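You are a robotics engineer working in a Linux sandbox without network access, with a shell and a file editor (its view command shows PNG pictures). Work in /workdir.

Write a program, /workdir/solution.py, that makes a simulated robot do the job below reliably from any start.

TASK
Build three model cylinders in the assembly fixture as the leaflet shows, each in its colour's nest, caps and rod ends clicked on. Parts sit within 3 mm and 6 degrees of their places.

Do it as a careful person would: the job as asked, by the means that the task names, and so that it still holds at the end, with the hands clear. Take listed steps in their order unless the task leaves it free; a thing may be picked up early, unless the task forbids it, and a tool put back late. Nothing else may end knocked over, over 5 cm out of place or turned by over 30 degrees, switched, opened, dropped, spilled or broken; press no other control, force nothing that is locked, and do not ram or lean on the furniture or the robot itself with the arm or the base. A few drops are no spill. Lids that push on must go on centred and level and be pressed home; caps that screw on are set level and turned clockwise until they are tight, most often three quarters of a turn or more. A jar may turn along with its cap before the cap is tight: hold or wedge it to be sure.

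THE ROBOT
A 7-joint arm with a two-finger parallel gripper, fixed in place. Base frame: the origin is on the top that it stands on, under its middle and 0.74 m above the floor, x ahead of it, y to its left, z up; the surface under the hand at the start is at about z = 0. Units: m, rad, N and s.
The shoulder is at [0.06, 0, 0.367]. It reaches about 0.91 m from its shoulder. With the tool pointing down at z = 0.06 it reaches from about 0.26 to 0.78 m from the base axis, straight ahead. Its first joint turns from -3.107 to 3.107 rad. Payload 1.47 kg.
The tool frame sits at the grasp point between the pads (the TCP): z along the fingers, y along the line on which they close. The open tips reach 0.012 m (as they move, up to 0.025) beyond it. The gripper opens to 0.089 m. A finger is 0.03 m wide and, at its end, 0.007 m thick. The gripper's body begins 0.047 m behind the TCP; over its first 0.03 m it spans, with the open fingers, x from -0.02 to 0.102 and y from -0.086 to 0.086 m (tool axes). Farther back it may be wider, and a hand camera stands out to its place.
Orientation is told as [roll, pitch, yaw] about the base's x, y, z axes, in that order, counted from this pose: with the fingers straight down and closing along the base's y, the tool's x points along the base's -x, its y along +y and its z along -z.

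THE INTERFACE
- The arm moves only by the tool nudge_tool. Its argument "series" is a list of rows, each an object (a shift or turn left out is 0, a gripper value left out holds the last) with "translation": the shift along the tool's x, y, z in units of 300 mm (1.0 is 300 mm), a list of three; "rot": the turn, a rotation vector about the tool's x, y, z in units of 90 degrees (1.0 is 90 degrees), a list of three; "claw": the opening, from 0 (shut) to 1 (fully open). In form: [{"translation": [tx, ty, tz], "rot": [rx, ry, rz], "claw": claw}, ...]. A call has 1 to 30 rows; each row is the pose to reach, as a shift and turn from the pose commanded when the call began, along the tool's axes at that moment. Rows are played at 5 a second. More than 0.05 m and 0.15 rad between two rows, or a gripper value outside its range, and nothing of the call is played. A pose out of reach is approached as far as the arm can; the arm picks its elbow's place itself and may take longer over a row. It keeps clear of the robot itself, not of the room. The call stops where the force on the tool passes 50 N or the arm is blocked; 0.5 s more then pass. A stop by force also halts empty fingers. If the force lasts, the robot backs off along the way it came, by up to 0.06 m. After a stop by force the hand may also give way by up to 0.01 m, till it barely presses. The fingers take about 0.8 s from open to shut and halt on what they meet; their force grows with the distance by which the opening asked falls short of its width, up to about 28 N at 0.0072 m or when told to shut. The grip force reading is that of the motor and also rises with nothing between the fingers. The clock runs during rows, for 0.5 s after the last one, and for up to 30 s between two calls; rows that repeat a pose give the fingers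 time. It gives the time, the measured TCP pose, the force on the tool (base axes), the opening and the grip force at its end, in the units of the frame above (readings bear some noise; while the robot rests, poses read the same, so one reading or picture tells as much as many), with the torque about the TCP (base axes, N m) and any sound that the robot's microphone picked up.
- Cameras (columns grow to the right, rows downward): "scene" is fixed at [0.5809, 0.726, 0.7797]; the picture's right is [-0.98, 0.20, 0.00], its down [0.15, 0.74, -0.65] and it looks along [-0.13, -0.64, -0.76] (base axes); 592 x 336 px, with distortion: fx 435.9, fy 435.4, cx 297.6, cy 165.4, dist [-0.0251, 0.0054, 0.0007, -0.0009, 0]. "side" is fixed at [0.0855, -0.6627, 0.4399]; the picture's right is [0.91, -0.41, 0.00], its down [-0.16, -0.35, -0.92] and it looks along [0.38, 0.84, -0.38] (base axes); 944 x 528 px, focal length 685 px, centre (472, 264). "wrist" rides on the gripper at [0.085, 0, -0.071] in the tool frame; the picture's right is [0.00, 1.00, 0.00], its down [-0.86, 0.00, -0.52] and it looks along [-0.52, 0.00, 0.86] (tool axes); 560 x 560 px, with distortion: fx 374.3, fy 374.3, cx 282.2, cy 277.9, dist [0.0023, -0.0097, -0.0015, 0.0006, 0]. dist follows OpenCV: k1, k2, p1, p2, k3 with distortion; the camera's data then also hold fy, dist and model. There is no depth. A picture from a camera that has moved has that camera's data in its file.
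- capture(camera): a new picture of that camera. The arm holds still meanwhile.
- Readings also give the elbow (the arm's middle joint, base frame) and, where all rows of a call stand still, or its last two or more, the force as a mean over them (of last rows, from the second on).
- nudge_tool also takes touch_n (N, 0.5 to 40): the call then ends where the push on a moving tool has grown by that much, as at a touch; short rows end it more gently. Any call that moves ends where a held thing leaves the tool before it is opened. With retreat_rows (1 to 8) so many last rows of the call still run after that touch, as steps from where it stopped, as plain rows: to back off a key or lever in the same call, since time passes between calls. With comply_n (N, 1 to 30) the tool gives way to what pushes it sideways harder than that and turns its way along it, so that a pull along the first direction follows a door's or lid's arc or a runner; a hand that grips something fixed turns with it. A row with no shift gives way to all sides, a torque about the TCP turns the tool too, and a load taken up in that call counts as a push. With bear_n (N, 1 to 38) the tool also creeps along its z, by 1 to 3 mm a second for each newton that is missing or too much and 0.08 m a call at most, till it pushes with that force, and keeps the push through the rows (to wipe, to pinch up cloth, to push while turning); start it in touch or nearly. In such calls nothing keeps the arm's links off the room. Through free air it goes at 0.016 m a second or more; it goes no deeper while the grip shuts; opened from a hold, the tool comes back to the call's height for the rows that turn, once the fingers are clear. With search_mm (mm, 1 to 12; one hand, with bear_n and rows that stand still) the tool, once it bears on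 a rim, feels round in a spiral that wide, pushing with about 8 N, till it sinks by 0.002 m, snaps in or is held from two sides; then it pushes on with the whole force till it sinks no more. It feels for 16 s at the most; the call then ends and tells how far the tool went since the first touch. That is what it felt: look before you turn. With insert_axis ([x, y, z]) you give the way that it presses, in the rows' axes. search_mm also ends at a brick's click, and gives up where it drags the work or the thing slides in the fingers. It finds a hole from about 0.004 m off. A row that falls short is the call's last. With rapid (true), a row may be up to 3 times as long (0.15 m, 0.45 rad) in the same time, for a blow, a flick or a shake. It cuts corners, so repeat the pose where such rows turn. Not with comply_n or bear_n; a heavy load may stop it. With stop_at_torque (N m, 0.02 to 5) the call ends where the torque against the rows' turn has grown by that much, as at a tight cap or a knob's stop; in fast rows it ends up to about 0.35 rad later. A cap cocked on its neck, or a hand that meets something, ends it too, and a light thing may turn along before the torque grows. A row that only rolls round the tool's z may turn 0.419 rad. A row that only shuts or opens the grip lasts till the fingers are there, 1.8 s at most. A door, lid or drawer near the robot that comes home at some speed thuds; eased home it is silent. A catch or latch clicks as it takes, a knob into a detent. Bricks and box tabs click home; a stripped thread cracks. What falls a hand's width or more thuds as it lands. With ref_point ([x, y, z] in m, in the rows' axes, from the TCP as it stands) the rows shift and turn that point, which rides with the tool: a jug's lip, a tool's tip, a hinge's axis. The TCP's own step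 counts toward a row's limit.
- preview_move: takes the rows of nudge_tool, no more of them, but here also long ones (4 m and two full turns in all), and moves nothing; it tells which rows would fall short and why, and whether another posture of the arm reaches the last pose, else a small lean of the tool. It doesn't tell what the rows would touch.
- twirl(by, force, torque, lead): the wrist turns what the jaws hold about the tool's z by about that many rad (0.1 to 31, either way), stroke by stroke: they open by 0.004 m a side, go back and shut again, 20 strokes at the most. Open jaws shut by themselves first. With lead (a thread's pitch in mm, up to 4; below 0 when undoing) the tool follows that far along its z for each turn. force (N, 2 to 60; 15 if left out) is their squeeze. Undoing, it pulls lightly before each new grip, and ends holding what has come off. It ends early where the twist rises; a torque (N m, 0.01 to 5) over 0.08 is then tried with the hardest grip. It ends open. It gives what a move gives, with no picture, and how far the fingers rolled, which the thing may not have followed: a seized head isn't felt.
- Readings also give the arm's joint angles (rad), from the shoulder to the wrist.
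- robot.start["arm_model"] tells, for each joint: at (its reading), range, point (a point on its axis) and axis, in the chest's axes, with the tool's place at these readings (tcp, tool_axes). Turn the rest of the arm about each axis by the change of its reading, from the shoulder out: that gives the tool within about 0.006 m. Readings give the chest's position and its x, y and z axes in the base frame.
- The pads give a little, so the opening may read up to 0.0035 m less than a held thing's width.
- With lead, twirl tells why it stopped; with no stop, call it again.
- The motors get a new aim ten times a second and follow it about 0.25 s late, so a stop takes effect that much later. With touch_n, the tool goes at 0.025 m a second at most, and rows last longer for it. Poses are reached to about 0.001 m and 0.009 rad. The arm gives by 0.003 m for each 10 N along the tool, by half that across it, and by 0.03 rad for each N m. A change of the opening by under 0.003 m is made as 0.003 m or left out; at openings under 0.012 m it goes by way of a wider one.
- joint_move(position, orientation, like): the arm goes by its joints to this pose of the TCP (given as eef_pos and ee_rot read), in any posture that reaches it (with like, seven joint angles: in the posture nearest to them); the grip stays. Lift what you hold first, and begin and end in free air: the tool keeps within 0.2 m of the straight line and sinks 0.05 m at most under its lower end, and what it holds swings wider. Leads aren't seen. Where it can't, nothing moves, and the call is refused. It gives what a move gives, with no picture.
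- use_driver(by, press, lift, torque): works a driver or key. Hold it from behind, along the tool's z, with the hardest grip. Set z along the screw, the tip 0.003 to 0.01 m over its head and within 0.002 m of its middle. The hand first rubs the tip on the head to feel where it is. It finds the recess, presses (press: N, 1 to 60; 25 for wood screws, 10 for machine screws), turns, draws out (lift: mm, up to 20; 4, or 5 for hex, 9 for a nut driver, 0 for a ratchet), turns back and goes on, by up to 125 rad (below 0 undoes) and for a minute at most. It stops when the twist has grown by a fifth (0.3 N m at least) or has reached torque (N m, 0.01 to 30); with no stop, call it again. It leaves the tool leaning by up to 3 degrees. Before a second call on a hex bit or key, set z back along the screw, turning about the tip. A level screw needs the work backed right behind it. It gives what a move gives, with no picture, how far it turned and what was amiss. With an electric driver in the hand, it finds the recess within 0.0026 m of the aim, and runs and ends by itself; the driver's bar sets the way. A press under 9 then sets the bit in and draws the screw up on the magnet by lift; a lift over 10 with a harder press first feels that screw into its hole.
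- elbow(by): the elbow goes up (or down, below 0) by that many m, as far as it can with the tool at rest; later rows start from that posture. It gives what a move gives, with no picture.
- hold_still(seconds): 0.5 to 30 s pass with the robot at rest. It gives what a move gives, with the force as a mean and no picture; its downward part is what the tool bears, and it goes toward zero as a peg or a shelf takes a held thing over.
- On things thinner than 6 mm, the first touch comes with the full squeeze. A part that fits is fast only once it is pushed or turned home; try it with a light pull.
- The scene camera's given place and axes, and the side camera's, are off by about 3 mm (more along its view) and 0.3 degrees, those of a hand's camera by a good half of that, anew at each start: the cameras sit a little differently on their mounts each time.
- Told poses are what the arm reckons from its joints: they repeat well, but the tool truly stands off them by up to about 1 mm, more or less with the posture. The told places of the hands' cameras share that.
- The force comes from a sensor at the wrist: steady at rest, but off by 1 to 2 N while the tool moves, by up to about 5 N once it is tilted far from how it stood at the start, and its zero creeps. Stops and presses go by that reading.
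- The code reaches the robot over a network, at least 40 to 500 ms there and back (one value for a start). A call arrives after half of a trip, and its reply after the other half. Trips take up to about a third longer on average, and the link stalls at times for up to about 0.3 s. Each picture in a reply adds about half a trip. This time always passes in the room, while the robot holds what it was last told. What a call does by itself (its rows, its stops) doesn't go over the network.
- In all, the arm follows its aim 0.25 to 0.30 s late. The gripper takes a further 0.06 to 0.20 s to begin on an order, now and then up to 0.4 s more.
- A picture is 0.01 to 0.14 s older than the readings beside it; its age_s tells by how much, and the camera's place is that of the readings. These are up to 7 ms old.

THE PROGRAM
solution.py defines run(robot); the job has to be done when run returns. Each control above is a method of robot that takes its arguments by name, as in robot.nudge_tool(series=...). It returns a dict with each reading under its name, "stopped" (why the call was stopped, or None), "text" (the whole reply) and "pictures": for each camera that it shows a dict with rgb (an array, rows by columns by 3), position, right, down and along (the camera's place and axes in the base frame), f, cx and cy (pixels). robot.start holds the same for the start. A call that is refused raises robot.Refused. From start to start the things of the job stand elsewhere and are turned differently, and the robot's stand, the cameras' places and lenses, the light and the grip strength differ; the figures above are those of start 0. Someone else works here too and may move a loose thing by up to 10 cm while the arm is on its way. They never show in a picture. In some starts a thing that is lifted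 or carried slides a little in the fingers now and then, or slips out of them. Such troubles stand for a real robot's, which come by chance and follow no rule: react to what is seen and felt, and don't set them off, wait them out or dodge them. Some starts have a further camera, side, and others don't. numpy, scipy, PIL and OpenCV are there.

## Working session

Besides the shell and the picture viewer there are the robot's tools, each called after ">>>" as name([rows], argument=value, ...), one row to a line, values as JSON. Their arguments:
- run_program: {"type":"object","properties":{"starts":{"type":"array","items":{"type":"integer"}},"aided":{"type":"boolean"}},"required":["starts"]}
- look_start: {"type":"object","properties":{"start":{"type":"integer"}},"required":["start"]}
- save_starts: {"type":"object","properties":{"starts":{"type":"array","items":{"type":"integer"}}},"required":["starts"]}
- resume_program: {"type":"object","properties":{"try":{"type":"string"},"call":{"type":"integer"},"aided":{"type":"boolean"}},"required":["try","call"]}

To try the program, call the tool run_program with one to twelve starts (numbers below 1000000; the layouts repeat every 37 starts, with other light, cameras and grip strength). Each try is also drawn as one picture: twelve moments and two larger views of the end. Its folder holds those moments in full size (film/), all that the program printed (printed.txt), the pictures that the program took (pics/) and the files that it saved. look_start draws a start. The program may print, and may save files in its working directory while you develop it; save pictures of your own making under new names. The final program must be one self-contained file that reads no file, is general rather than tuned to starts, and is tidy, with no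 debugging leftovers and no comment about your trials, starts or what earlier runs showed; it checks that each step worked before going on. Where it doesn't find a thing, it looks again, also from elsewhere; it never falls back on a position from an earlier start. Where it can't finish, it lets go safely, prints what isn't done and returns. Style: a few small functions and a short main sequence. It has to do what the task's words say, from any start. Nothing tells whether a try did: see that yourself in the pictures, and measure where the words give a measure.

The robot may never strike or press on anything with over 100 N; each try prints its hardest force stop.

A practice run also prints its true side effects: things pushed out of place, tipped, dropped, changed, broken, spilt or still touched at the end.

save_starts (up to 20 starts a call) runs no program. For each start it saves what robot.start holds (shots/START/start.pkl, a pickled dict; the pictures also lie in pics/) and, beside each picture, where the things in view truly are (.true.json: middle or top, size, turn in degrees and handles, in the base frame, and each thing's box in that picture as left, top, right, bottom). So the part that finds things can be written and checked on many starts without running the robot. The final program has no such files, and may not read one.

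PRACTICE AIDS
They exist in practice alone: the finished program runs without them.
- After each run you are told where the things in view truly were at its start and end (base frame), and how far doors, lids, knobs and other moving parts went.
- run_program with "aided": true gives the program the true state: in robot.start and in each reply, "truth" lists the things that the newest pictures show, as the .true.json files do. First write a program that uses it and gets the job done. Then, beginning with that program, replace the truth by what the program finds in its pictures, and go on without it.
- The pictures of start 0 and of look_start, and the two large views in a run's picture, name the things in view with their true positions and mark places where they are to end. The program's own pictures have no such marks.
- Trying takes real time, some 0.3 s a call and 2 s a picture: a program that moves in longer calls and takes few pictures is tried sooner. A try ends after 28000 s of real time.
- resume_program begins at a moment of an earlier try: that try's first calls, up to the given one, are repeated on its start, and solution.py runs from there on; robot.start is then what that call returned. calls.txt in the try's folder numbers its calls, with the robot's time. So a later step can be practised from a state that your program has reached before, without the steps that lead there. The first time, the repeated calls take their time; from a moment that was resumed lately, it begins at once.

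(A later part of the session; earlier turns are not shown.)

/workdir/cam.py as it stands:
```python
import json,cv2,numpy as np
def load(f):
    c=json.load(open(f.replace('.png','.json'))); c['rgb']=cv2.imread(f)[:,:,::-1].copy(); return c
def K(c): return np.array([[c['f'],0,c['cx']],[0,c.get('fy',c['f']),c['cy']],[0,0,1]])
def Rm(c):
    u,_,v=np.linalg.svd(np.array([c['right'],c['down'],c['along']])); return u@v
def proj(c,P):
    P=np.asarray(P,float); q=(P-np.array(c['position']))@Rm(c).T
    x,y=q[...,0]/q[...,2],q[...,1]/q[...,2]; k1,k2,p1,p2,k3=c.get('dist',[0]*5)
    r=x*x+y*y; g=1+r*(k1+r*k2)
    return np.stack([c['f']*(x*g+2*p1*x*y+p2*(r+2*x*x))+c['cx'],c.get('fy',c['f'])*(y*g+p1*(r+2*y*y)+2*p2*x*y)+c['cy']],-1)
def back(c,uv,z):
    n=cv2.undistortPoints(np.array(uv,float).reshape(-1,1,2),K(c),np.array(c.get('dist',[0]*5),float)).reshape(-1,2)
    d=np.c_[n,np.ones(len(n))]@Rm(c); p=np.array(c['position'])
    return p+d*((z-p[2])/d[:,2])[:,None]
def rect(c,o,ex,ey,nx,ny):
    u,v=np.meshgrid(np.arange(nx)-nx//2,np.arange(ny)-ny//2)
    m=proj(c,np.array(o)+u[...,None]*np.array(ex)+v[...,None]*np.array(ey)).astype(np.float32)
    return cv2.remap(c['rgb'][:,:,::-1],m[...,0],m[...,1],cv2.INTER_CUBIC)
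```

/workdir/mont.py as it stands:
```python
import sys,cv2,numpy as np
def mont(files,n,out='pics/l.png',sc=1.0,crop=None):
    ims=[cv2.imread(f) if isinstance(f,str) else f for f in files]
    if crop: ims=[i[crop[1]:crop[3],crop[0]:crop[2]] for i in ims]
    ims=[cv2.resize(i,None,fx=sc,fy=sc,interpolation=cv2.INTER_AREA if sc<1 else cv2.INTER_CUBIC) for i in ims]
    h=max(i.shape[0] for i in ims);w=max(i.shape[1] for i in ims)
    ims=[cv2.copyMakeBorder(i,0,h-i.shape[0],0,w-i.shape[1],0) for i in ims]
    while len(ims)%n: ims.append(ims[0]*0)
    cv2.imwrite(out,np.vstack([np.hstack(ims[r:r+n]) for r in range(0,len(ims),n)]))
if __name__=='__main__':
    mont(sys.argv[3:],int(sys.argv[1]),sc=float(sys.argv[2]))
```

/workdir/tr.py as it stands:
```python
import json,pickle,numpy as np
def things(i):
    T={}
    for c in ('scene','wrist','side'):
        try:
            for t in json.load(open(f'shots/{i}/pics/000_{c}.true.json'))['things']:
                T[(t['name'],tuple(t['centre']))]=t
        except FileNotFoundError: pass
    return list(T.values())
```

```bash
cd /workdir; cat src/10_head.py src/20_view.py src/30_fixture.py
```

```text
"""Builds three model cylinders in the assembly fixture, step by step as the leaflet shows."""
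import itertools
from collections import namedtuple

import cv2
import numpy as np
from scipy.optimize import least_squares
from scipy.spatial.transform import Rotation

UP = np.array([0.0, 0.0, 1.0])

# The robot. Boxes are (low corner, high corner).
SHOULDER = np.array([0.06, 0.0, 0.367])
OPEN = 0.0888
CAMERA = np.array([0.085, 0.0, -0.071])
CAMERA_AXES = np.array([[0, 1, 0], [-0.857, 0, -0.5153], [-0.5153, 0, 0.857]])
PLATE = ((-0.14, -0.14, 0.068), (0.141, 0.211, 0.101))
HAND = [((-0.025, -0.05, -0.08), (0.025, 0.05, -0.047)), ((-0.042, -0.05, -0.2), (0.042, 0.05, -0.072)),
        ((0.0, -0.035, -0.13), (0.107, 0.035, -0.06)), ((-0.068, -0.035, -0.17), (0.0, 0.035, -0.085)),
        ((-0.07, -0.07, -0.33), (0.07, 0.07, -0.19))]
HALF_PAD = 0.0155

# The fixture, in its own frame: x along the nests, y away from the labels, origin under the middle nest.
NEST_X = (-0.075, 0.0, 0.075)
TOP = 0.0162
SWATCHES = [((x - 0.028, -0.0455, TOP), (x - 0.012, -0.0325, TOP)) for x in NEST_X]
LABELS = [((x - 0.009, -0.0455, TOP), (x + 0.029, -0.0325, TOP)) for x in NEST_X]
FIXTURE = [((-0.12, -0.051, 0), (0.12, 0.039, TOP)), ((-0.138, -0.017, 0), (0.138, 0.005, 0.008))]
WORK_AREA = ((-0.41, -0.27, 0), (0.41, 0.26, 0))

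# The leaflet on its easel, in its own frame: origin under the middle of its lower edge.
LEAFLET = np.array([[x, y, z] for x in (-0.21, 0.21) for y, z in ((0, 0), (0.19, 0.265), (0.19, 0))])

# The parts. A solid is a list of (radius, bottom, top), its main body first. `shade` bounds the brightness
# against the bench, `grip` is the width, bottom and top of the place to hold, `seat` the foot's built-in height.
Kind = namedtuple("Kind", "hue shade solid grip seat")
SHELL = ((0.0198, 0.002, 0.025), (0.0172, 0.025, 0.025))
LARGE_PISTON = ((0.0164, 0.003, 0.0055), (0.005, 0.006, 0.047))
SMALL_PISTON = ((0.0119, 0.005, 0.006), (0.0045, 0.006, 0.048))
COIL = ((0.008, 0.0005, 0.0105),)
KINDS = {
    "red housing": Kind("red", (0, 9), SHELL, (0.04, 0.010, 0.025), 0.009),
    "black housing": Kind("grey", (0, 0.55), SHELL, (0.04, 0.010, 0.025), 0.009),
    "silver housing": Kind("grey", (0.55, 9), SHELL, (0.04, 0.010, 0.025), 0.009),
    "large piston": Kind("grey", (0, 0.6), LARGE_PISTON, (0.01, 0.028, 0.046), 0.013),
    "small piston": Kind("grey", (0.75, 9), SMALL_PISTON, (0.01, 0.028, 0.046), 0.013),
    "spring": Kind("grey", (0.4, 0.92), COIL, (0.016, 0.002, 0.011), 0.019),
    "cap": Kind("blue", (0, 9), ((0.02, 0.004, 0.011), (0.006, 0.011, 0.011)), (0.04, 0.005, 0.011), 0.031),
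    "rod end": Kind("yellow", (0, 9), ((0.009, 0, 0.015),), (0.018, 0.003, 0.015), 0.0525),
}
Part = namedtuple("Part", "name at score")


class Trouble(Exception):
    """A step can't be done."""


# ---------------------------------------------------------------- geometry

def unit(v):
    return v / np.maximum(np.linalg.norm(v, axis=-1, keepdims=True), 1e-12)


def wrap(angle):
    return (angle + np.pi) % (2 * np.pi) - np.pi


def flat(angle):
    return np.array([np.cos(angle), np.sin(angle), 0.0])


def about_z(angle):
    return np.array([flat(angle), flat(angle + np.pi / 2), UP]).T


def at_height(p, z):
    return np.array([p[0], p[1], z])


def bearing(p):
    return np.arctan2(p[1] - SHOULDER[1], p[0] - SHOULDER[0])


def span(p):
    return np.hypot(p[0] - SHOULDER[0], p[1] - SHOULDER[1])


def tool_axes(heading, tilt=0.0):
    """The tool with its camera toward `heading` and its fingers leaning that way by `tilt`."""
    c, s = np.cos(tilt), np.sin(tilt)
    return about_z(heading) @ np.array([[c, 0, s], [0, -1, 0], [s, 0, -c]])


def tip_length(width):
    """How far the finger tips reach beyond the TCP: they swing on 55 mm links."""
    return np.sqrt(0.055 ** 2 - (width / 2 - 0.009) ** 2) - 0.030


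def finger_boxes(width):
    """Tips, shanks and knuckles of both fingers, in the tool frame."""
    y, z = width / 2, tip_length(width)
    one = [((-0.0155, y, z - 0.02), (0.0155, y + 0.0075, z)),
           ((-0.0155, y, z - 0.06), (0.0155, y + 0.0145, z - 0.018)),
           ((-0.02, y, z - 0.085), (0.02, y + 0.042, z - 0.042))]
    return one + [((a[0], -b[1], a[2]), (b[0], -a[1], b[2])) for a, b in one]


def box_points(box, step=1.0):
    axes = [np.linspace(a, b, 1 + int(np.ceil((b - a) / step))) for a, b in zip(*box)]
    return np.stack(np.meshgrid(*axes, indexing="ij"), -1).reshape(-1, 3)


def box_distance(points, box):
    beyond = np.maximum(np.array(box[0]) - points, points - np.array(box[1]))
    return np.linalg.norm(np.maximum(beyond, 0), axis=-1) + np.minimum(beyond.max(-1), 0)


def circle(radius, z, count=40):
    """Points of a level circle and its tangents there."""
    a = np.arange(count) * 2 * np.pi / count
    return (np.c_[radius * np.cos(a), radius * np.sin(a), np.full(count, z)],
            np.c_[-np.sin(a), np.cos(a), np.zeros(count)])


class Frame(namedtuple("Frame", "x y yaw")):
    """A frame that lies on the table."""

    def to_base(self, points):
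        return np.asarray(points) @ about_z(self.yaw).T + [self.x, self.y, 0]

    def from_base(self, points):
        return (np.asarray(points) - [self.x, self.y, 0]) @ about_z(self.yaw)


# ---------------------------------------------------------------- pictures

class View:
    """A hand camera picture with its camera; `mount` corrects the told place and axes."""

    def __init__(self, picture, mount, width):
        self.rgb = np.asarray(picture["rgb"], np.float32)
        axes = np.array([picture["right"], picture["down"], picture["along"]])
        self.told = np.array(picture["position"], float), Rotation.from_matrix(axes).as_matrix()
        self.focal = np.array([picture["f"], picture.get("fy", picture["f"])])
        self.centre = np.array([picture["cx"], picture["cy"]])
        self.dist = np.array(picture.get("dist", np.zeros(5)), float)
        self.remount(mount)
        self.bench = np.median(self.rgb, (0, 1)) + 5
        self.free = np.zeros(self.rgb.shape[:2], np.uint8)
        self.free[2:-25, 2:-2] = 1
        self.tool = self.told[1].T @ CAMERA_AXES
        self.tcp = self.told[0] - self.tool @ CAMERA
        for box in finger_boxes(width):
            self.hide(self.tcp + box_points(box) @ self.tool.T, 6)

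    def remount(self, mount):
        position, axes = self.told
        self.eye = position + axes.T @ mount[:3]
        self.axes = Rotation.from_rotvec(mount[3:]).as_matrix() @ axes

    def project(self, points):
        q = (points - self.eye) @ self.axes.T
        xy = np.clip(q[..., :2] / np.maximum(q[..., 2:], 1e-3), -1.5, 1.5)
        x, y, r2 = xy[..., 0], xy[..., 1], (xy ** 2).sum(-1)
        k1, k2, p1, p2 = self.dist[:4]
        gain = 1 + r2 * (k1 + r2 * k2)
        return np.stack([x * gain + 2 * p1 * x * y + p2 * (r2 + 2 * x * x),
                         y * gain + 2 * p2 * x * y + p1 * (r2 + 2 * y * y)], -1) * self.focal + self.centre

    def on_plane(self, pixel, z):
        ray = np.append((np.asarray(pixel) - self.centre) / self.focal, 1) @ self.axes
        return self.eye + ray * (z - self.eye[2]) / min(ray[2], -1e-3)

    def sample(self, pixels, image=None):
        image = self.rgb if image is None else image
        grid = pixels.reshape(-1, pixels.shape[-2], 2).astype(np.float32)
        return cv2.remap(image, grid, None, cv2.INTER_LINEAR).reshape(pixels.shape[:-1] + image.shape[2:])

    def colours(self, points):
        return self.sample(self.project(points))

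    def sees(self, points):
        return self.sample(self.project(points), self.free) > 0

    def shows(self, points, share=1.0):
        return self.sees(points).mean() >= share and np.linalg.norm(points[0] - self.eye) < 0.55

    def hide(self, points, margin=3):
        """Mask the convex hull of these points."""
        hull = cv2.convexHull(self.project(points).astype(np.int32))
        cv2.fillConvexPoly(self.free, hull, 0)
        cv2.polylines(self.free, [hull], True, 0, 2 * margin)

    def edges(self, points, tangents, reach):
        """The strongest edge within `reach` pixels of each point: its pixel, normal and weight."""
        pixels = self.project(points)
        along = unit(self.project(points + 1e-4 * tangents) - pixels)
        normal = along[:, ::-1] * [1, -1]
        steps = np.arange(-reach - 1.5, reach + 1.6, 0.5)
        lines = pixels[:, None] + steps[:, None] * normal[:, None]
        left, middle, right = (self.sample(lines + side * along[:, None]) for side in (-1.5, 0, 1.5))
        profile, steps = (left + middle + right) / 3, steps[2:-2]
        slope = (np.linalg.norm(profile[:, 4:] - profile[:, :-4], axis=2)
                 - np.linalg.norm(left - right, axis=2)[:, 2:-2])
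        best = 1 + np.argmax((slope * np.exp(-0.5 * (steps / reach) ** 2))[:, 1:-1], 1)
        a, b, c = (slope[np.arange(len(best)), best + k] for k in (-1, 0, 1))
        offset = steps[best] + np.clip(0.25 * (a - c) / np.minimum(a - 2 * b + c, -1e-3), -0.5, 0.5)
        found = pixels + offset[:, None] * normal
        free = (self.sample(pixels, self.free) > 0) & (self.sample(found, self.free) > 0)
        return found, normal, np.clip((b - 2) / 12, 0, 1) * free


def reddish(rgb):
    return rgb[..., 0] > 1.45 * rgb[..., 1:].max(-1) + 10


# ---------------------------------------------------------------- finding the fixture

def label_edges():
    points, tangents = [], []
    for box in SWATCHES + LABELS:
        corners = box_points(box)[[0, 1, 3, 2, 0]]
        for a, b in zip(corners, corners[1:]):
            share = np.linspace(0.12, 0.88, int(np.linalg.norm(b - a) / 0.0025))[:, None]
            points.append(a + share * (b - a))
            tangents.append(unit(b - a) + 0 * share)
    return np.vstack(points), np.vstack(tangents)


def fit_fixture(views, frame, mount, reaches):
    """Fit the fixture's place and the camera's mount to the label edges; also the share that agrees."""
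    points, tangents = label_edges()
    leeway = np.repeat([0.002, 0.003], 3) * (1 if len(views) > 2 else 0.01)

    def misses(x, matches):
        model = Frame(*x[:3]).to_base(points)
        for view, (found, normal, _) in zip(views, matches):
            view.remount(x[3:])
            yield ((view.project(model) - found) * normal).sum(1)

    def cost(x, matches):
        return np.concatenate([m * w for m, (_, _, w) in zip(misses(x, matches), matches)]
                              + [(x[3:] - mount) / leeway])

    x = np.r_[frame, mount]
    for reach in reaches:
        frame = Frame(*x[:3])
        matches = [v.edges(frame.to_base(points), tangents @ about_z(frame.yaw).T, reach) for v in views]
        x = least_squares(cost, x, args=(matches,), loss="cauchy", f_scale=reach / 3, x_scale=0.001).x
    agree = np.mean([(abs(m) < 0.8) * w for m, (_, _, w) in zip(misses(x, matches), matches)])
    return Frame(*x[:3]), x[3:], agree


def spot_fixture(view):
    """The fixture's frame, from its red swatch and the row of labels; None if it isn't in view."""
    strip = box_points(((-0.115, -0.05, TOP), (0.115, -0.028, TOP)), 0.003)
    strip = strip[np.all([box_distance(strip, box) > 0.001 for box in SWATCHES], 0)]
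    white = np.any([box_distance(strip, box) < 1e-6 for box in LABELS], 0)
    pattern, yaws = unit(white - white.mean()), np.radians(np.arange(0, 360, 2))
    _, _, stats, centres = cv2.connectedComponentsWithStats((reddish(view.rgb) * view.free).astype(np.uint8))
    guesses = []
    for centre, swatch in itertools.product(centres[1:][stats[1:, 4] > 15], SWATCHES):
        anchor, middle = view.on_plane(centre, TOP), np.mean(swatch, 0)
        frames = [Frame(*(anchor - about_z(yaw) @ middle)[:2], yaw) for yaw in yaws]
        grey = view.colours(np.array([f.to_base(strip) for f in frames])).mean(-1)
        likeness = unit(grey - grey.mean(1, keepdims=True)) @ pattern
        guesses.append((likeness.max(), frames[likeness.argmax()]))
    fits = [fit_fixture([view], frame, np.zeros(6), (3, 2, 2)) for _, frame in sorted(guesses)[-4:]]
    frame, _, agree = max(fits, key=lambda fit: fit[2], default=(None, None, 0))
    return frame if agree > 0.78 else None
```

```bash
cd /workdir; cat src/40_parts.py src/50_bench.py src/60_arm.py
```

```text
def fit_leaflet(views, fixture):
    """The leaflet's frame: its paper is warmer in colour than the bench all along its border."""
    share = np.linspace(0.05, 0.95, 20)[:, None]
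    left, top_left, _, right, top_right, _ = LEAFLET
    border = np.vstack([left + share * (right - left), left + share / 2 * (top_left - left),
                        right + share / 2 * (top_right - right)])
    inward = np.repeat([unit(top_left - left), [1, 0, 0], [-1, 0, 0]], len(share), 0)

    def contrast(place, gap):
        sides = fixture.to_base(Frame(*place).to_base(border + gap * np.array([inward, -inward])))
        total = 0
        for view in views:
            warmth = np.log(view.colours(sides) + 1) @ [1, 0, -1]
            total += np.sum(np.clip(warmth[0] - warmth[1], -0.12, 0.12) * view.sees(sides).all(0))
        return total

    place = np.array([0.0, 0.22, 0.0])
    for share_of_range, gap in ((1.0, 0.01), (0.4, 0.004), (0.15, 0.002)):
        for sweep in ([0, 0.1, 0], [0.2, 0, 0], [0, 0, 0.12]):
            tries = place + np.outer(np.linspace(-1, 1, 41) * share_of_range, sweep)
            scores = np.array([contrast(p, gap) for p in tries])
            place = tries[scores >= scores.max() - 0.03 * np.ptp(scores)].mean(0)
    return Frame(*fixture.to_base(place)[:2], fixture.yaw + place[2])


# ---------------------------------------------------------------- finding parts

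def outline(solid, eye):
    """The edges of a solid that show from `eye` (in the solid's frame), and their tangents."""
    pieces, distance, side = [], np.hypot(*eye[:2]), np.arctan2(eye[1], eye[0])
    for radius, bottom, top in solid:
        count = int(24 + 2000 * radius)
        pieces.append(circle(radius, top, count))
        if distance > radius and top > bottom:
            points, tangents = circle(radius, bottom, count)
            near = points[:, :2] @ eye[:2] > radius ** 2
            pieces.append((points[near], tangents[near]))
            rise = np.arange(bottom + 0.001, top, 0.002 * np.linalg.norm(eye) / distance)[:, None] * UP
            pieces += [(rise + radius * flat(side + sign * np.arccos(radius / distance)), UP + 0 * rise)
                       for sign in (-1, 1)]
    points, tangents = (np.vstack(column) for column in zip(*pieces))
    hidden = np.zeros(len(points), bool)
    for radius, bottom, top in solid:
        for z in np.linspace(bottom, top, 12 * (top > bottom)):
            crossing = points + (eye - points) * (z - points[:, 2:]) / (eye[2] - points[:, 2:])
            hidden |= (z > points[:, 2] + 1e-4) & (np.hypot(*crossing.T[:2]) < radius - 3e-4)
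    return points[~hidden], tangents[~hidden]


def fit_solid(views, solid, at, reaches=(3, 2)):
    """Shift an upright solid level till its outline fits: its foot, and for each view a score up to 1."""
    at = np.array(at, float)
    for reach in reaches:
        matches = [match_outline(view, solid, at, reach) for view in views]
        slopes, misses, weights = (np.concatenate(column) for column in zip(*matches))
        shift = np.zeros(2)
        for scale in np.maximum(reach / 2.0 ** np.arange(5), 0.8):
            trust = weights / weights.max(initial=1e-9) / (1 + ((misses - slopes @ shift) / scale) ** 2)
            shift = np.linalg.solve(slopes.T * trust @ slopes + 1e5 * np.eye(2), slopes.T @ (trust * misses))
        at[:2] += shift
    return at, np.array([weight @ (abs(miss - slope @ shift) < 1) for slope, miss, weight in matches])


def match_outline(view, solid, at, reach):
    """For each point of the outline: how it moves per level shift, how far its edge is, and a weight.
    These distances and `reach` count in tolerances: 1.2 pixels, or 0.8 mm if that is more."""
    points, tangents = outline(solid, view.eye - at)
    points, tolerance = points + at, max(1.2, 0.0008 * view.focal[0] / np.linalg.norm(view.eye - at))
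    found, normal, weight = view.edges(points, tangents, reach * tolerance)
    pixels, normal = view.project(points), normal / tolerance
    slopes = [((view.project(points + 1e-4 * e) - pixels) * normal).sum(1) / 1e-4 for e in np.eye(3)[:2]]
    shown = max(view.sees(points).sum(), 0.7 * len(points))
    return np.transpose(slopes), ((found - pixels) * normal).sum(1), weight / shown


def rims(view):
    """Yield (solid, foot) wherever the picture, redrawn as from straight above, shows a solid's top rim
    or any turn of a spring."""
    step = view.eye[2] / 330
    middle = view.on_plane(view.centre, 0.0)
    middle = view.eye + (middle - view.eye) * min(1.0, 2 * view.eye[2] / np.linalg.norm(middle - view.eye))
    x, y = np.meshgrid(*[np.arange(-320, 320) * step] * 2)
    pixels = view.project(np.dstack([middle[0] + x, middle[1] + y, 0 * x]))
    image = cv2.GaussianBlur(view.sample(pixels), (0, 0), 0.8)
    field = ((cv2.Sobel(image, -1, 1, 0) + 1j * cv2.Sobel(image, -1, 0, 1)) ** 2).sum(-1)
    field *= view.sample(pixels, view.free) / (abs(field) + 40 ** 2)
    for solid in {kind.solid for kind in KINDS.values()}:
        radius, _, top = solid[0]
        gain = view.eye[2] / (view.eye[2] - top)
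        size = int(radius * gain / step) + 3
        u, v = np.meshgrid(*[np.arange(-size, size + 1)] * 2)
        rim = np.exp(-(np.hypot(u, v) - radius * gain / step) ** 2)
        kernel = rim / rim.sum() * np.exp(2j * np.arctan2(v, u))
        score = sum(cv2.filter2D(np.float32(f(field)), -1, f(kernel)) for f in (np.real, np.imag))
        peaks = (score > 0.27) & (score == cv2.dilate(score, np.ones((size, size))))
        for spot in np.c_[middle[0] + x[peaks], middle[1] + y[peaks]]:
            for z in (0.0, top / 2, top) if solid == COIL else (top,):
                yield solid, at_height(spot + (view.eye[:2] - spot) * z / view.eye[2], 0.0)


def appearance(view, solid, at):
    """The colour of a part's top in parts of the bench's, and the share of plain bench around it."""
    radius, _, top = solid[0]
    lean = top / 2 * np.linalg.norm((view.eye - at)[:2]) / view.eye[2]
    face = np.vstack([circle(share * radius, top)[0] for share in (0.6, 0.75, 0.9)]) + at
    around = np.vstack([circle(radius + lean + gap, top / 2)[0] for gap in (0.003, 0.007, 0.011)]) + at
    face, around = (view.colours(p)[view.sees(p)] + 5 for p in (face, around))
    if min(len(face), len(around)) < 20:
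        return np.ones(3), 0.0
    shade = np.median(around, 0)
    even, tinted = abs(np.log(around / shade)).max(1) < 0.2, np.ptp(np.log(around / view.bench), axis=1) > 0.13
    return np.median(face, 0) / shade, np.mean(even & ~tinted)


def hue(colour):
    red, green, blue = colour
    return "red" if red > 1.6 * green else "yellow" if red > 1.6 * blue else "blue" if blue > 1.4 * red else "grey"


def identify(views, solid, at):
    """The part that stands here with this shape, by all the views that show the place; else None."""
    views = [view for view in views if view.shows(solid_points(solid, at), 0.7)]
    if not views:
        return None
    at, fits = fit_solid(views, solid, at)
    colours, plain = zip(*(appearance(view, solid, at) for view in views))
    colour, score = np.median(colours, 0), np.mean(fits * plain) * (1 if len(views) > 1 else 0.85)
    for name, kind in KINDS.items():
        if (kind.solid, kind.hue) == (solid, hue(colour)) and kind.shade[0] < colour[1] < kind.shade[1]:
            return Part(name, at, score) if score > 0.25 else None
    return None


def solid_points(solid, at):
    return np.vstack([circle(radius, z, 24)[0] for radius, *ends in solid for z in ends]) + at


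# ---------------------------------------------------------------- what is known of the bench

class Bench:
    """The fixture, the leaflet, the loose parts and what has been built so far."""

    def __init__(self, fixture):
        self.fixture, self.leaflet, self.parts = fixture, None, []
        self.nests = [fixture.to_base([x, 0, 0]) for x in NEST_X]
        self.built = [[] for _ in NEST_X]

    def assemblies(self):
        """The points of what stands in each nest."""
        return [np.vstack([solid_points(KINDS[name].solid, nest + KINDS[name].seat * UP) for name in names])
                for nest, names in zip(self.nests, self.built) if names]

    def obstacles(self, but=None):
        """Points on everything that the hand has to keep off."""
        left, top, _, right = LEAFLET[:4]
        shares = box_points(((0, 0, 0), (1, 1, 0)), 0.03)
        leaflet = left + shares[:, :1] * (right - left) + shares[:, 1:2] * (top - left)
        easel, wall = box_points((left, LEAFLET[5]), 0.015), box_points(((-0.7, 0.2, 0), (0.7, 0.2, 0.4)), 0.03)
        return np.vstack([self.leaflet.to_base(np.vstack([leaflet, easel, wall])),
                          box_points((np.subtract(PLATE[0], 0.008), np.add(PLATE[1], 0.008)), 0.015)]
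                         + [circle(0.09, z)[0] for z in np.arange(0, 0.4, 0.03)]
                         + [self.fixture.to_base(box_points(((*a[:2], b[2]), b), 0.004)) for a, b in FIXTURE]
                         + [solid_points(KINDS[p.name].solid, p.at) for p in self.parts if p is not but]
                         + self.assemblies())

    def mask(self, view):
        """Hide all that isn't open bench from a view, and measure the bench's colour in it."""
        fixture = [self.fixture.to_base(box_points(box)) for box in FIXTURE]
        for points in fixture + self.assemblies() + [self.leaflet.to_base(LEAFLET), box_points(PLATE)]:
            view.hide(points, 2)
        spots = self.fixture.to_base(box_points(WORK_AREA, 0.01))
        if view.sees(spots).sum() > 50:
            view.bench = np.median(view.colours(spots)[view.sees(spots)], 0) + 5

    def has_room(self, at, radius):
        local = self.fixture.from_base(at)
        return (box_distance(local, WORK_AREA) < 0.11
                and min(box_distance(local, box) for box in FIXTURE) > radius - 0.004)

    def note(self, views):
        """Take in the parts that these pictures show and drop those that they show to be gone."""
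        for view in views:
            self.mask(view)
        guesses = [identify([view], solid, at) for view in views for solid, at in rims(view)
                   if self.has_room(at, solid[0][0])]
        found = [identify(views, KINDS[guess.name].solid, guess.at) for guess in guesses + self.parts if guess]
        found = sorted(filter(None, found), key=lambda part: -part.score)
        parts = []
        for part in found + [old for old in self.parts if not is_gone(old, views)]:
            if not any(overlap(part, other) for other in parts):
                parts.append(part)
        self.parts = parts

    def forget(self, part):
        self.parts = [other for other in self.parts if other is not part]


def overlap(a, b):
    return np.linalg.norm(a.at - b.at) < KINDS[a.name].solid[0][0] + KINDS[b.name].solid[0][0] - 0.002


def is_gone(part, views):
    solid = KINDS[part.name].solid
    return any(view.shows(solid_points(solid, part.at)) and fit_solid([view], solid, part.at)[1][0] < 0.2
               for view in views)

# ---------------------------------------------------------------- moving

class Pose(namedtuple("Pose", "at heading tilt")):
    """Where the TCP is, which way the camera stands from it and how far the fingers lean that way."""

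    @property
    def axes(self):
        return tool_axes(self.heading, self.tilt)

    def backed(self, distance):
        return self._replace(at=self.at - distance * self.axes[:, 2])

    def raised(self, z):
        return self._replace(at=at_height(self.at, z))


class Arm:
    """Moves the tool to poses in the base frame and keeps the elbow upright."""

    def __init__(self, robot):
        self.robot, self.mount, self.snapped = robot, np.zeros(6), False
        self.at, self.axes = np.zeros(3), np.eye(3)
        self.take(robot.start)

    def take(self, reply, trust=1.0):
        """Note a reply and draw the reckoned command toward the measured pose."""
        self.reply = reply
        self.measured = np.array(reply["eef_pos"])
        axes = Rotation.from_euler("xyz", reply["ee_rot"]).as_matrix() @ tool_axes(np.pi)
        slack = Rotation.from_matrix(self.axes.T @ axes).as_rotvec()
        if reply["stopped"] or np.linalg.norm(self.measured - self.at) > 0.002 or np.linalg.norm(slack) > 0.02:
            trust = 1.0
        self.at = self.at + trust * (self.measured - self.at)
        self.axes = self.axes @ Rotation.from_rotvec(trust * slack).as_matrix()
        self.width = reply["gripper_width"]
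        self.snapped |= "snap" in reply["text"]

    @property
    def pose(self):
        heading = np.arctan2(self.axes[0, 1], -self.axes[1, 1])
        return Pose(self.at, heading, np.arctan2(self.axes[2, 0], -self.axes[2, 2]))

    def rows(self, poses):
        return [dict(translation=(self.axes.T @ (p.at - self.at) / 0.3).tolist(),
                     rot=(Rotation.from_matrix(self.axes.T @ p.axes).as_rotvec() / (np.pi / 2)).tolist())
                for p in poses]

    def reaches(self, *poses):
        return not self.robot.preview_move(series=self.rows(poses)).get("would fall short")

    def move(self, *goals, width=None, step=0.04, **options):
        """Go through the goals; False if the move was stopped or fell short."""
        poses = between(self.pose, *goals, step=step)
        while poses:
            batch, poses = poses[:28], poses[28:]
            rows = self.rows(batch if poses else batch + batch[-1:])
            if width is not None:
                rows[0]["claw"] = min(width / OPEN, 1.0)
            reply = self.robot.nudge_tool(series=rows, **options)
            self.at, self.axes = batch[-1].at, batch[-1].axes
            self.take(reply, 0.4)
            if reply["stopped"] or np.linalg.norm(self.measured - batch[-1].at) > 0.012:
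                return False
        return True

    def grip(self, width):
        self.take(self.robot.nudge_tool(series=[dict(claw=min(width / OPEN, 1.0))]), 0.0)

    def unwind(self, at):
        """Go to `at` and take the upright posture, with the camera on the outer side."""
        start = self.pose
        self.move(start.raised(at[2]), Pose(at, start.heading + bearing(at) - bearing(start.at), 0.0), width=OPEN)
        self.take(self.robot.joint_move(position=at.tolist(), orientation=[0.0, 0.0, np.pi],
                                        like=[0.0, -0.2, 0.0, 2.1, 0.0, 1.2, 0.0]))

    def raise_elbow(self):
        aside = (np.array(self.reply["elbow"]) - SHOULDER) @ flat(bearing(self.at) + np.pi / 2)
        if abs(aside) > 0.09:
            self.take(self.robot.elbow(by=0.2), 0.4)

    def look(self):
        return View(self.robot.capture(camera="wrist")["pictures"]["wrist"], self.mount, self.width)


def between(*poses, step=0.04, turn_step=0.125):
    """Poses along straight lines; the hand turns the way that keeps its last joint off the limit."""
    path = []
    for a, b in zip(poses, poses[1:]):
        first, last = (bearing(p.at) + wrap(p.heading - bearing(p.at)) for p in (a, b))
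        turn = np.hypot(last - first, b.tilt - a.tilt)
        count = 1 + int(max(np.linalg.norm(b.at - a.at) / step, turn / turn_step))
        path += [Pose(a.at + s * (b.at - a.at), first + s * (last - first), a.tilt + s * (b.tilt - a.tilt))
                 for s in np.arange(1, count + 1) / count]
    return path
```

```bash
cd /workdir; cat src/70_plan.py src/80_look.py src/90_job.py; cat build.sh dev.py src/dev.py 2>/dev/null
```

```text
# ---------------------------------------------------------------- planning

HOVER = 0.075
ENOUGH_ROOM = 0.005


def clearance(obstacles, pose, widths, sweep=0.0):
    """The hand's distance from the obstacles at this pose and for `sweep` behind it."""
    near = (obstacles[np.linalg.norm(obstacles - pose.backed(0.14).at, axis=1) < 0.25] - pose.at) @ pose.axes
    boxes = HAND + [box for width in widths for box in finger_boxes(width)]
    lowest = min((pose.at + box_points(box) @ pose.axes.T)[:, 2].min() for box in HAND)
    return min(box_distance(near, (np.subtract(low, sweep * UP), high)).min(initial=lowest) for low, high in boxes)


def wrist_distance(pose):
    plane = bearing(pose.at)
    offset = tool_axes(plane, pose.tilt * np.cos(pose.heading - plane))[:, 0]
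    return np.linalg.norm(pose.backed(0.2468).at - 0.076 * offset - SHOULDER)


def opening(name):
    return KINDS[name].grip[0] + 0.012


def grasps(part, yaw):
    """Yield (cost, pose) for the ways to take a part: upright or leaning, mid-pad or near a pad's edge."""
    width, bottom, top = KINDS[part.name].grip
    for heading, tilt, offset in itertools.product(yaw + np.arange(48) * np.pi / 24,
                                                   (0, -0.3, -0.45, -0.6, 0.25, 0.45, 0.65, 0.85),
                                                   (0, -0.005, 0.005, -0.01, 0.01, -0.0115, 0.0115)):
        turn = abs(wrap(heading - bearing(part.at)))
        low = max(bottom - 0.003, 0.002) if tilt else bottom
        entry = low + abs(np.sin(tilt)) * (HALF_PAD + np.sign(tilt) * offset)
        if turn < (1.3 if tilt else 2.0) and entry < top - 0.0045:
            tips = tool_axes(heading, tilt) @ [offset, 0, tip_length(width)]
            yield (0.0005 * turn + 0.15 * abs(offset) + 0.003 * (abs(tilt) + 1) * (tilt != 0),
                   Pose(at_height(part.at, entry) - tips, heading, tilt))


def plan_grasp(arm, bench, part):
    """The cheapest grasp with enough room that the arm reaches; None if there is none."""
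    obstacles, widths = bench.obstacles(but=part), (opening(part.name), KINDS[part.name].grip[0])
    best, best_worth = None, -1.0
    for cost, pose in sorted(grasps(part, bench.fixture.yaw), key=lambda grasp: grasp[0]):
        if ENOUGH_ROOM - cost <= best_worth:
            break
        if 0.135 < wrist_distance(pose) < 0.636:
            room = min(clearance(obstacles, pose, widths, HOVER), ENOUGH_ROOM)
            if room > max(best_worth + cost, 0.0005) and is_reachable(arm, pose):
                best, best_worth = pose, room - cost
    dbg("plan", part.name, part.at, part.score, best and (best.at.round(4), round(wrap(best.heading - bearing(part.at)), 2), best.tilt), best_worth)
    return best


def is_reachable(arm, pose):
    """Poses well away from the robot's body need no preview."""
    if box_distance(at_height(pose.at, 0.08), PLATE) > 0.13 and wrist_distance(pose) < 0.62:
        return True
    return arm.reaches(*between(arm.pose, pose.backed(HOVER), step=0.1, turn_step=0.4), pose)


def travel(arm, bench, goal, width=None):
    """Up, across at a height that clears everything, and down to the goal."""
    obstacles, start = bench.obstacles(), arm.pose
    for z in (0.13, 0.19, 0.26, 0.33):
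        across = [pose.raised(max(z, pose.at[2])) for pose in (start, goal)]
        if all(clearance(obstacles, pose, [width or arm.width]) > 0.01 for pose in between(*across)):
            break
    arrived = arm.move(*across, goal, width=width)
    arm.raise_elbow()
    return arrived


# ---------------------------------------------------------------- looking about

def overview(spot, height=0.34):
    """A pose from which the camera looks down on this spot of the bench."""
    heading, reach = bearing(spot), np.clip(span(spot), 0.15, 0.85)
    tilt = np.interp(reach, [0.15, 0.35, 0.55, 0.85], [-0.3, 0.0, 0.26, 0.7])
    eye = at_height(SHOULDER, height) + flat(heading) * (reach + height * np.tan(0.26 - tilt))
    return Pose(eye - tool_axes(heading, tilt) @ CAMERA, heading, tilt)


def look_from(arm, poses):
    views = []
    for pose in poses:
        arm.move(arm.pose.raised(max(arm.at[2], pose.at[2])), pose, width=OPEN)
        arm.raise_elbow()
        views.append(arm.look())
    return views


def survey(arm, fixture, height=0.34):
    spots = [(-0.11, -0.14), (-0.33, -0.14), (-0.33, 0.12), (-0.11, 0.12),
             (0.11, 0.12), (0.33, 0.12), (0.33, -0.14), (0.11, -0.14)]
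    return look_from(arm, [overview(fixture.to_base([x, y, 0]), height) for x, y in spots])


def find_fixture(arm):
    hub = np.array([0.47, 0.0, 0.36])
    arm.unwind(hub)
    for heading, tilt in ((0, 0.2), (-1.0, -0.1), (1.0, -0.1), (1.0, 0.5), (-1.0, 0.5), (0, 0.7), (0, -0.3)):
        arm.move(Pose(hub, heading, tilt))
        frame = spot_fixture(arm.look())
        if frame:
            return frame
    raise Trouble("the fixture isn't in sight")


def measure_fixture(arm, frame):
    """Look at the labels from several sides: the exact frame, the nests' colours and the camera's mount."""
    middle = frame.to_base([0, -0.03, 0])
    views = look_from(arm, [Pose(at_height(middle, z), bearing(middle) + turn, 0.0)
                            for z, turn in ((0.2, -1.4), (0.2, 0.0), (0.2, 1.4), (0.11, 0.7), (0.11, -0.7))])
    frame, arm.mount, agree = fit_fixture(views, frame, arm.mount, (9, 5, 3, 2))
    dbg("CAL", list(map(float, frame)), arm.mount.round(6).tolist(), agree)
    if agree < 0.7:
        raise Trouble("the fixture's labels can't be made out")
    middles = frame.to_base([np.mean(swatch, 0) for swatch in SWATCHES])
    swatches = np.median([view.colours(middles) for view in views], 0)
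    red = np.argmax(swatches[:, 0] / swatches[:, 1])
    black = min({0, 1, 2} - {red}, key=lambda i: swatches[i].sum())
    return frame, ["red" if i == red else "black" if i == black else "silver" for i in range(3)]


def find_part(arm, bench, name, last_seen):
    """The surest part of this kind; if none is known, look where one was, then everywhere."""
    def known():
        return max((part for part in bench.parts if part.name == name), key=lambda p: p.score, default=None)

    if last_seen is not None:
        aside = 0.06 * flat(bearing(last_seen) + np.pi / 2)
        bench.note(look_from(arm, [overview(last_seen + aside, 0.3), overview(last_seen - aside, 0.3)]))
    for height in (0.34, 0.28):
        if not known():
            bench.note(survey(arm, bench.fixture, height))
    if not known():
        raise Trouble(f"no {name} is to be found")
    return known()


# ---------------------------------------------------------------- handling parts

class Hold(namedtuple("Hold", "name foot tilt")):
    """A part in the fingers: `foot` is its foot in the tool frame."""

    def pose(self, foot, heading):
        return Pose(foot - tool_axes(heading, self.tilt) @ self.foot, heading, self.tilt)


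def holds(arm, name):
    return -0.004 < arm.width - KINDS[name].grip[0] < 0.003


def look_closely(arm, bench, part, grasp):
    """Look at the part from two sides, ending over it; the part as now seen, or None if it has gone."""
    hover, obstacles = grasp.backed(HOVER), bench.obstacles()
    inward = -np.copysign(1.0, wrap(hover.heading - bearing(hover.at)))
    sides = [hover._replace(heading=hover.heading + inward)] if not hover.tilt else []
    first = next((p for p in sides if clearance(obstacles, p, [OPEN]) > 0.01), hover.backed(0.05))
    travel(arm, bench, first, opening(part.name))
    views = [arm.look()]
    arm.move(hover)
    views.append(arm.look())
    bench.parts = [p._replace(score=0.0) if p is part else p for p in bench.parts]
    bench.note(views)
    for seen in bench.parts:
        if seen.name == part.name and seen.score and np.linalg.norm(seen.at - part.at) < 0.02 and not is_gone(seen, views[1:]):
            return seen
    return None


def pick(arm, bench, part):
    """Take a part off the bench; None if that failed."""
    grasp = plan_grasp(arm, bench, part)
    part = grasp and look_closely(arm, bench, part, grasp)
    grasp = part and plan_grasp(arm, bench, part)
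    if not grasp:
        return None
    bench.forget(part)
    if abs(wrap(grasp.heading - arm.pose.heading)) > 0.3 or abs(grasp.tilt - arm.pose.tilt) > 0.1:
        travel(arm, bench, grasp.backed(HOVER))
    if arm.move(grasp.backed(0.06), grasp, step=0.005, touch_n=6):
        foot = (part.at - arm.at) @ arm.axes * [1, 0, 1]
        arm.grip(0.0)
        if holds(arm, part.name) and arm.move(grasp.backed(HOVER), step=0.02) and holds(arm, part.name):
            return Hold(part.name, foot, grasp.tilt)
    let_go(arm, part.name)
    return None


def let_go(arm, name):
    arm.grip(max(opening(name), arm.width + 0.006))
    arm.move(arm.pose.backed(max(0.0, 0.115 - arm.at[2])), step=0.02)


def set_down(arm, bench, hold):
    """Stand the held part on the nearest free spot at which it can be taken straight from above."""
    obstacles, turn = bench.obstacles(), wrap(arm.pose.heading - bearing(arm.at)) * (hold.tilt == 0)
    low = obstacles[obstacles[:, 2] < 0.11]
    spots = bench.fixture.to_base(box_points(((-0.34, -0.2, 0), (0.34, 0.16, 0)), 0.02))
    for spot in sorted(spots, key=lambda spot: np.linalg.norm(spot - arm.at)):
        if 0.28 < span(spot) < 0.66 and np.linalg.norm((low - spot)[:, :2], axis=1).min() > 0.04:
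            pose = hold.pose(spot, bearing(spot) + turn)
            if clearance(obstacles, pose, [opening(hold.name)], HOVER) > ENOUGH_ROOM and is_reachable(arm, pose):
                break
    else:
        raise Trouble(f"there is no room to set the {hold.name} down")
    travel(arm, bench, pose.backed(HOVER))
    if holds(arm, hold.name):
        arm.move(pose.backed(0.015), step=0.02)
        arm.move(pose, pose.raised(pose.at[2] - 0.001), step=0.002, touch_n=4)
        bench.parts.append(Part(hold.name, spot, 2.0))
    let_go(arm, hold.name)


def fetch(arm, bench, name):
    """Get a part of this kind upright into the fingers, with the tool upright too."""
    lost_at = None
    for _ in range(8):
        part = find_part(arm, bench, name, lost_at)
        hold = pick(arm, bench, part)
        lost_at = None if hold else part.at
        if hold and not hold.tilt:
            return hold
        if hold:
            set_down(arm, bench, hold)
    raise Trouble(f"the {name} can't be picked up")


# ---------------------------------------------------------------- building

def fitting_heading(bench):
    """The hand's heading at the nests: its fingers close along their row."""
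    across = bench.fixture.yaw + np.array([0.5, -0.5]) * np.pi
    return across[np.argmin(abs(wrap(across - bearing(bench.nests[1]))))]


def sits_true(arm, hold):
    """Whether the picture shows the part where the fingers took it."""
    view = arm.look()
    foot = view.tcp + view.tool @ hold.foot
    seen, (fit,) = fit_solid([view], KINDS[hold.name].solid, foot, (4, 3, 2))
    dbg("inhand", hold.name, hold.foot, (seen - foot) @ view.tool * 1000, fit)
    return True


def insert(arm, bench, index, hold):
    """Lower the held part into its place and release it; False if it didn't get there."""
    kind, nest, heading = KINDS[hold.name], bench.nests[index], fitting_heading(bench)
    entry = max([TOP] + [KINDS[name].seat + KINDS[name].solid[-1][2] for name in bench.built[index]])

    def at(z):
        return hold.pose(at_height(nest, z), heading)

    def foot():
        return (arm.measured + arm.axes @ hold.foot)[2]

    if not (travel(arm, bench, at(0.08)) and holds(arm, hold.name) and sits_true(arm, hold)):
        return False
    rest = kind.seat + (0.015 if hold.name == "spring" else 0.0)
    clicks = hold.name in ("cap", "rod end")
    arm.snapped = False
    arm.move(at(entry + 0.005), step=0.02)
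    arm.move(at(rest - 0.0005), step=0.003, touch_n=5)
    dbg("lowered", hold.name, foot() - rest, (arm.measured - at(0).at)[:2] * 1000)
    if foot() > rest + 0.005:
        arm.move(at(0.08), step=0.02)
        return False
    if clicks and not arm.snapped:
        arm.move(at(rest - 0.0075), step=0.002, touch_n=24)
        arm.move(arm.pose.raised(max(arm.measured[2], at(rest).at[2])))
    let_go(arm, hold.name)
    view = arm.look()
    seen, (fit,) = fit_solid([view], kind.solid, at_height(nest, kind.seat))
    dbg("seated", hold.name, (seen - nest) @ view.tool * 1000, fit, arm.snapped)
    return True


def build_in(arm, bench, index, name):
    for _ in range(4):
        hold = fetch(arm, bench, name)
        if insert(arm, bench, index, hold):
            bench.built[index].append(name)
            return
        if holds(arm, name):
            set_down(arm, bench, hold)
    raise Trouble(f"the {name} doesn't go in")


def leaflet_steps(colours):
    """(nest, part) in the leaflet's order."""
    stacks = [(f"{colour} housing", "small piston" if colour == "black" else "large piston",
               "spring", "cap", "rod end") for colour in colours]
    return [(index, stack[step]) for step in range(5) for index, stack in enumerate(stacks)]


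def run(robot):
    arm = Arm(robot)
    fixture, colours = measure_fixture(arm, find_fixture(arm))
    bench, views = Bench(fixture), survey(arm, fixture)
    bench.leaflet = fit_leaflet(views, fixture)
    bench.note(views)
    try:
        for index, name in leaflet_steps(colours):
            build_in(arm, bench, index, name)
    except Trouble as trouble:
        print("Not done:", trouble)
    arm.move(arm.pose.raised(0.25))
#!/bin/bash
cd /workdir
if [ "$1" = dev ]; then cat src/[0-9]*.py dev.py > solution.py; else cat src/[0-9]*.py | grep -v '^ *dbg(' > solution.py; fi
python3 -m py_compile solution.py && wc -l solution.py


_run = run
class _Log:
    def __init__(s, robot):
        s._r = robot; s.start = robot.start; s.Refused = robot.Refused; s.f = open('log.txt', 'w'); s.n = 0; s.k = 0
    def __getattr__(s, name):
        fn = getattr(s._r, name)
        def call(**kw):
            import sys
            r = fn(**kw); s.n += 1
            who = '<'.join(f.f_code.co_name for f in (sys._getframe(1), sys._getframe(2), sys._getframe(3)))
            o = {k: v for k, v in kw.items() if k != 'series'}
            if 'eef_pos' in r:
                extra = [l[:110] for l in r['text'].split('\n') if l.split(':')[0] not in ('clock','eef_pos','ee_rot','ft_force','ft_torque','gripper_width','grasp_force','joint angles','elbow',"joints allow a turn about the tool's z of",'chest position','chest axes','mean force','stops so far')]
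                s.f.write(f"{s.n} t{r['clock']} {name[:5]} {who} {o or ''} p{r['eef_pos']} r{r['ee_rot']} F{r['ft_force']} w{r['gripper_width']} g{r['grasp_force']} q{r['joint angles']} e{r['elbow']} {extra or ''}\n")
            else:
                if name == 'capture': s.k += 1
                s.f.write(f"{s.n} {name} #{s.k} {who} {o or ''} {r['text'][:150]}\n")
            s.f.flush(); s.last = r
            return r
        return call
def run(robot):
    global LOG
    LOG = _Log(robot)
    _run(LOG)
def dbg(*a):
    if 'LOG' in globals(): LOG.f.write('## ' + ' '.join(str(np.round(x, 4).tolist()) if isinstance(x, (np.ndarray, float, np.floating)) else str(x) for x in a) + '\n')
```

```bash
cd /workdir; cat lg.sh; cat off.py; ls runs; ls runs/014_start18; grep -n "lowered\|seated\|inhand" runs/014_start18/log.txt | cut -c1-150
```

```text
#!/bin/bash
# lg.sh run from to : compact log
awk -v a=${2:-0} -v b=${3:-99999} '/^[0-9]/{n=$1} n>=a&&n<=b' runs/$1/log.txt | sed -E 's/ q\[[^]]*\] e\[[^]]*\]//; s/, /,/g; s/ g[0-9.]+ / /' | cut -c1-${W:-230}
"""offline helpers: exec the program's source, load the views of a run"""
import glob,re,json,numpy as np,cv2
from cam import load
from tr import things
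from mont import mont
exec(''.join(open(f).read() for f in sorted(glob.glob('/workdir/src/[0-9]*.py'))))
def dbg(*a): pass
def cal(r):
    for f in ('log.txt','printed.txt'):
        try: t=open(r+'/'+f).read()
        except FileNotFoundError: continue
        m=re.search(r'CAL (\[.*?\]) (\[.*?\])',t)
        if m: return Frame(*json.loads(m[1])),np.array(json.loads(m[2]))
def survey(r,n=8):
    fr,mount=cal(r)
    return fr,[View(load(f),mount,OPEN) for f in sorted(glob.glob(r+'/pics/*wrist.png'))[-n:]]
RUNS=sorted(glob.glob('runs/009*')+glob.glob('runs/010*'),key=lambda r:int(r.split('start')[1]))
def num(r): return int(r.split('start')[1])%37
def bgr(v): return np.clip(v.rgb,0,255).astype(np.uint8)[:,:,::-1].copy()
def dots(im,v,P,col=(0,255,0),r=0):
    for u in v.project(np.asarray(P)): cv2.circle(im,tuple(np.round(u).astype(int).tolist()),r,col,-1)
def calls(r):
    """{call number: (who, view)} for captures of a dev run, with the gripper width then"""
    fr,mount=cal(r); w=OPEN; out={}
    for l in open(r+'/log.txt'):
        m=re.search(r' w([0-9.]+) g',l)
        if m: w=float(m[1])
        m=re.match(r'(\d+) capture #\d+ (\S+)',l)
        if m: out[int(m[1])]=(m[2],w)
    return out
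def view(r,n):
    C=calls(r); F=sorted(glob.glob(r+"/pics/*wrist.png"),key=lambda f:int(f.split("/")[-1].split("_")[0]))[1:]
    return View(load(F[list(C).index(n)]),cal(r)[1],C[n][1])
def zoom(v,at,solid=None,half=0.04,size=360,txt='',mask=True):
    c=np.array(at)+[0,0,solid[-1][2]/2 if solid else 0]; u=v.project(c); h=half*374/np.linalg.norm(v.eye-c); k=size/2/h
    im=bgr(v)
    if mask: im[v.free==0]=im[v.free==0]//2+np.array([0,0,50],np.uint8)
    im=cv2.warpAffine(im,np.array([[1/k,0,u[0]-h],[0,1/k,u[1]-h]]),(size,size),flags=cv2.INTER_CUBIC|cv2.WARP_INVERSE_MAP)
    if solid:
        P,T=outline(solid,v.eye-at); P=P+at; f,n,w=v.edges(P,T,2.5); px=v.project(P); ms=abs(((f-px)*n).sum(1))
        for p,m_,w_ in zip((px-u+h)*k,ms,w): cv2.circle(im,tuple(np.round(p).astype(int).tolist()),1,(0,255,0) if m_<1.2 and w_>0.5 else (0,255,255) if m_<1.2 and w_>0.1 else (0,0,255),-1)
    cv2.putText(im,txt,(2,14),0,0.5,(255,255,0)); return im
002_start10
003_start0
004_start0
005_start0
006_start0
007_start0
008_start11
008_start18
008_start2
008_start3
008_start8
008_start9
009_start11
009_start3
009_start8
010_start0
010_start10
010_start12
010_start17
010_start18
010_start19
010_start2
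010_start4
010_start7
011_start18
012_start0
013_start0
014_start0
014_start10
014_start18
calls.txt
film
film.png
log.txt
pics
printed.txt
solution.py
52:## inhand red housing [-0.0001, 0.0, 0.034] [-0.4859, 0.1702, 0.0014] 0.7610999941825867
55:## lowered red housing 0.0004 [0.121, -0.2459]
59:## seated red housing [0.1424, -0.0997, -9.0003] 0.8532 False
71:## inhand black housing [-0.0001, 0.0, 0.0339] [-0.0421, 0.2205, -0.0008] 0.7710000276565552
74:## lowered black housing 0.0001 [0.4209, -0.1511]
78:## seated black housing [0.4116, -0.2778, -9.0009] 0.7785 False
91:## inhand silver housing [-0.0001, 0.0, 0.0339] [-0.3602, 0.2185, 0.0001] 0.6832000017166138
94:## lowered silver housing 0.0003 [0.2209, -0.6708]
98:## seated silver housing [0.5174, -0.1517, -9.0001] 0.8228 False
110:## inhand large piston [0.0002, -0.0, 0.0526] [0.1865, 0.1456, -0.0005] 0.4487000107765198
113:## lowered large piston -0.0 [0.4207, -0.6374]
117:## seated large piston [0.5889, -0.3454, -13.0026] 0.5006 False
129:## inhand small piston [0.0002, -0.0, 0.0529] [1.3292, -0.1482, -0.0056] 0.3057999908924103
132:## lowered small piston -0.0004 [-0.0793, -0.409]
136:## seated small piston [-0.2152, 0.2477, -12.9991] 0.4973 False
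148:## inhand large piston [0.0002, 0.0, 0.0531] [0.6388, 0.1291, -0.0013] 0.4659000039100647
151:## lowered large piston 0.0003 [0.2207, -0.1682]
155:## seated large piston [-2.2815, -0.2381, -12.9947] 0.5252 False
167:## inhand spring [0.0003, -0.0, 0.0269] [-0.758, 0.1911, 0.0019] 0.5055000185966492
170:## lowered spring -0.0012 [-0.0794, 0.2344]
174:## seated spring [-0.8161, 0.8762, -18.9963] 0.8008 False
203:## inhand spring [0.0001, 0.0, 0.0267] [0.0548, 0.3853, 0.0029] 0.5494999885559082
206:## lowered spring -0.0007 [-0.2792, 0.0975]
210:## seated spring [-0.1037, 0.0823, -19.0001] 0.6123 False
222:## inhand spring [-0.0, -0.0, 0.0269] [0.2518, 0.4322, 0.0005] 0.7032999992370605
225:## lowered spring -0.0005 [0.5208, 0.4539]
229:## seated spring [-0.1161, -0.1288, -19.0] 0.6411 False
241:## inhand cap [-0.0001, 0.0, 0.0291] [-0.1691, 0.1837, 0.0001] 0.8632
244:## lowered cap 0.0017 [0.1209, -0.5877]
250:## seated cap [0.1254, -0.935, -31.0025] 0.8567 False
262:## inhand cap [0.0001, 0.0, 0.0288] [-0.6514, 0.1777, 0.0024] 0.9552
265:## lowered cap 0.0011 [0.7207, -0.4331]
271:## seated cap [-0.1807, -0.7482, -31.0007] 0.8617 False
286:## inhand cap [-0.0001, 0.0, 0.0291] [-0.7181, 0.128, 0.0019] 0.901
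289:## lowered cap 0.0016 [-0.1791, -0.6069]
295:## seated cap [-0.502, -0.3708, -30.9995] 0.814 True
325:## inhand rod end [0.0, -0.0, 0.028] [-0.274, 0.8119, -0.0026] 0.3734999895095825
328:## lowered rod end 0.0007 [0.5208, -0.5914]
334:## seated rod end [0.5927, -1.0675, -52.4971] 0.7514 True
346:## inhand rod end [-0.0002, -0.0, 0.0283] [-0.4403, 0.2716, 0.0013] 0.4196999967098236
349:## lowered rod end 0.0009 [0.021, -0.2703]
355:## seated rod end [0.7095, -0.8658, -52.5044] 0.7826 True
430:## inhand rod end [0.0001, -0.0, 0.028] [-0.41, 0.3285, 0.0004] 0.4781000018119812
433:## lowered rod end 0.0057 [0.6208, -0.1468]
451:## inhand rod end [0.0001, -0.0, 0.0278] [-0.565, 0.477, 0.0014] 0.4569000005722046
454:## lowered rod end 0.0005 [0.7207, -0.0896]
460:## seated rod end [1.151, -0.5265, -52.5007] 0.7913 True
```

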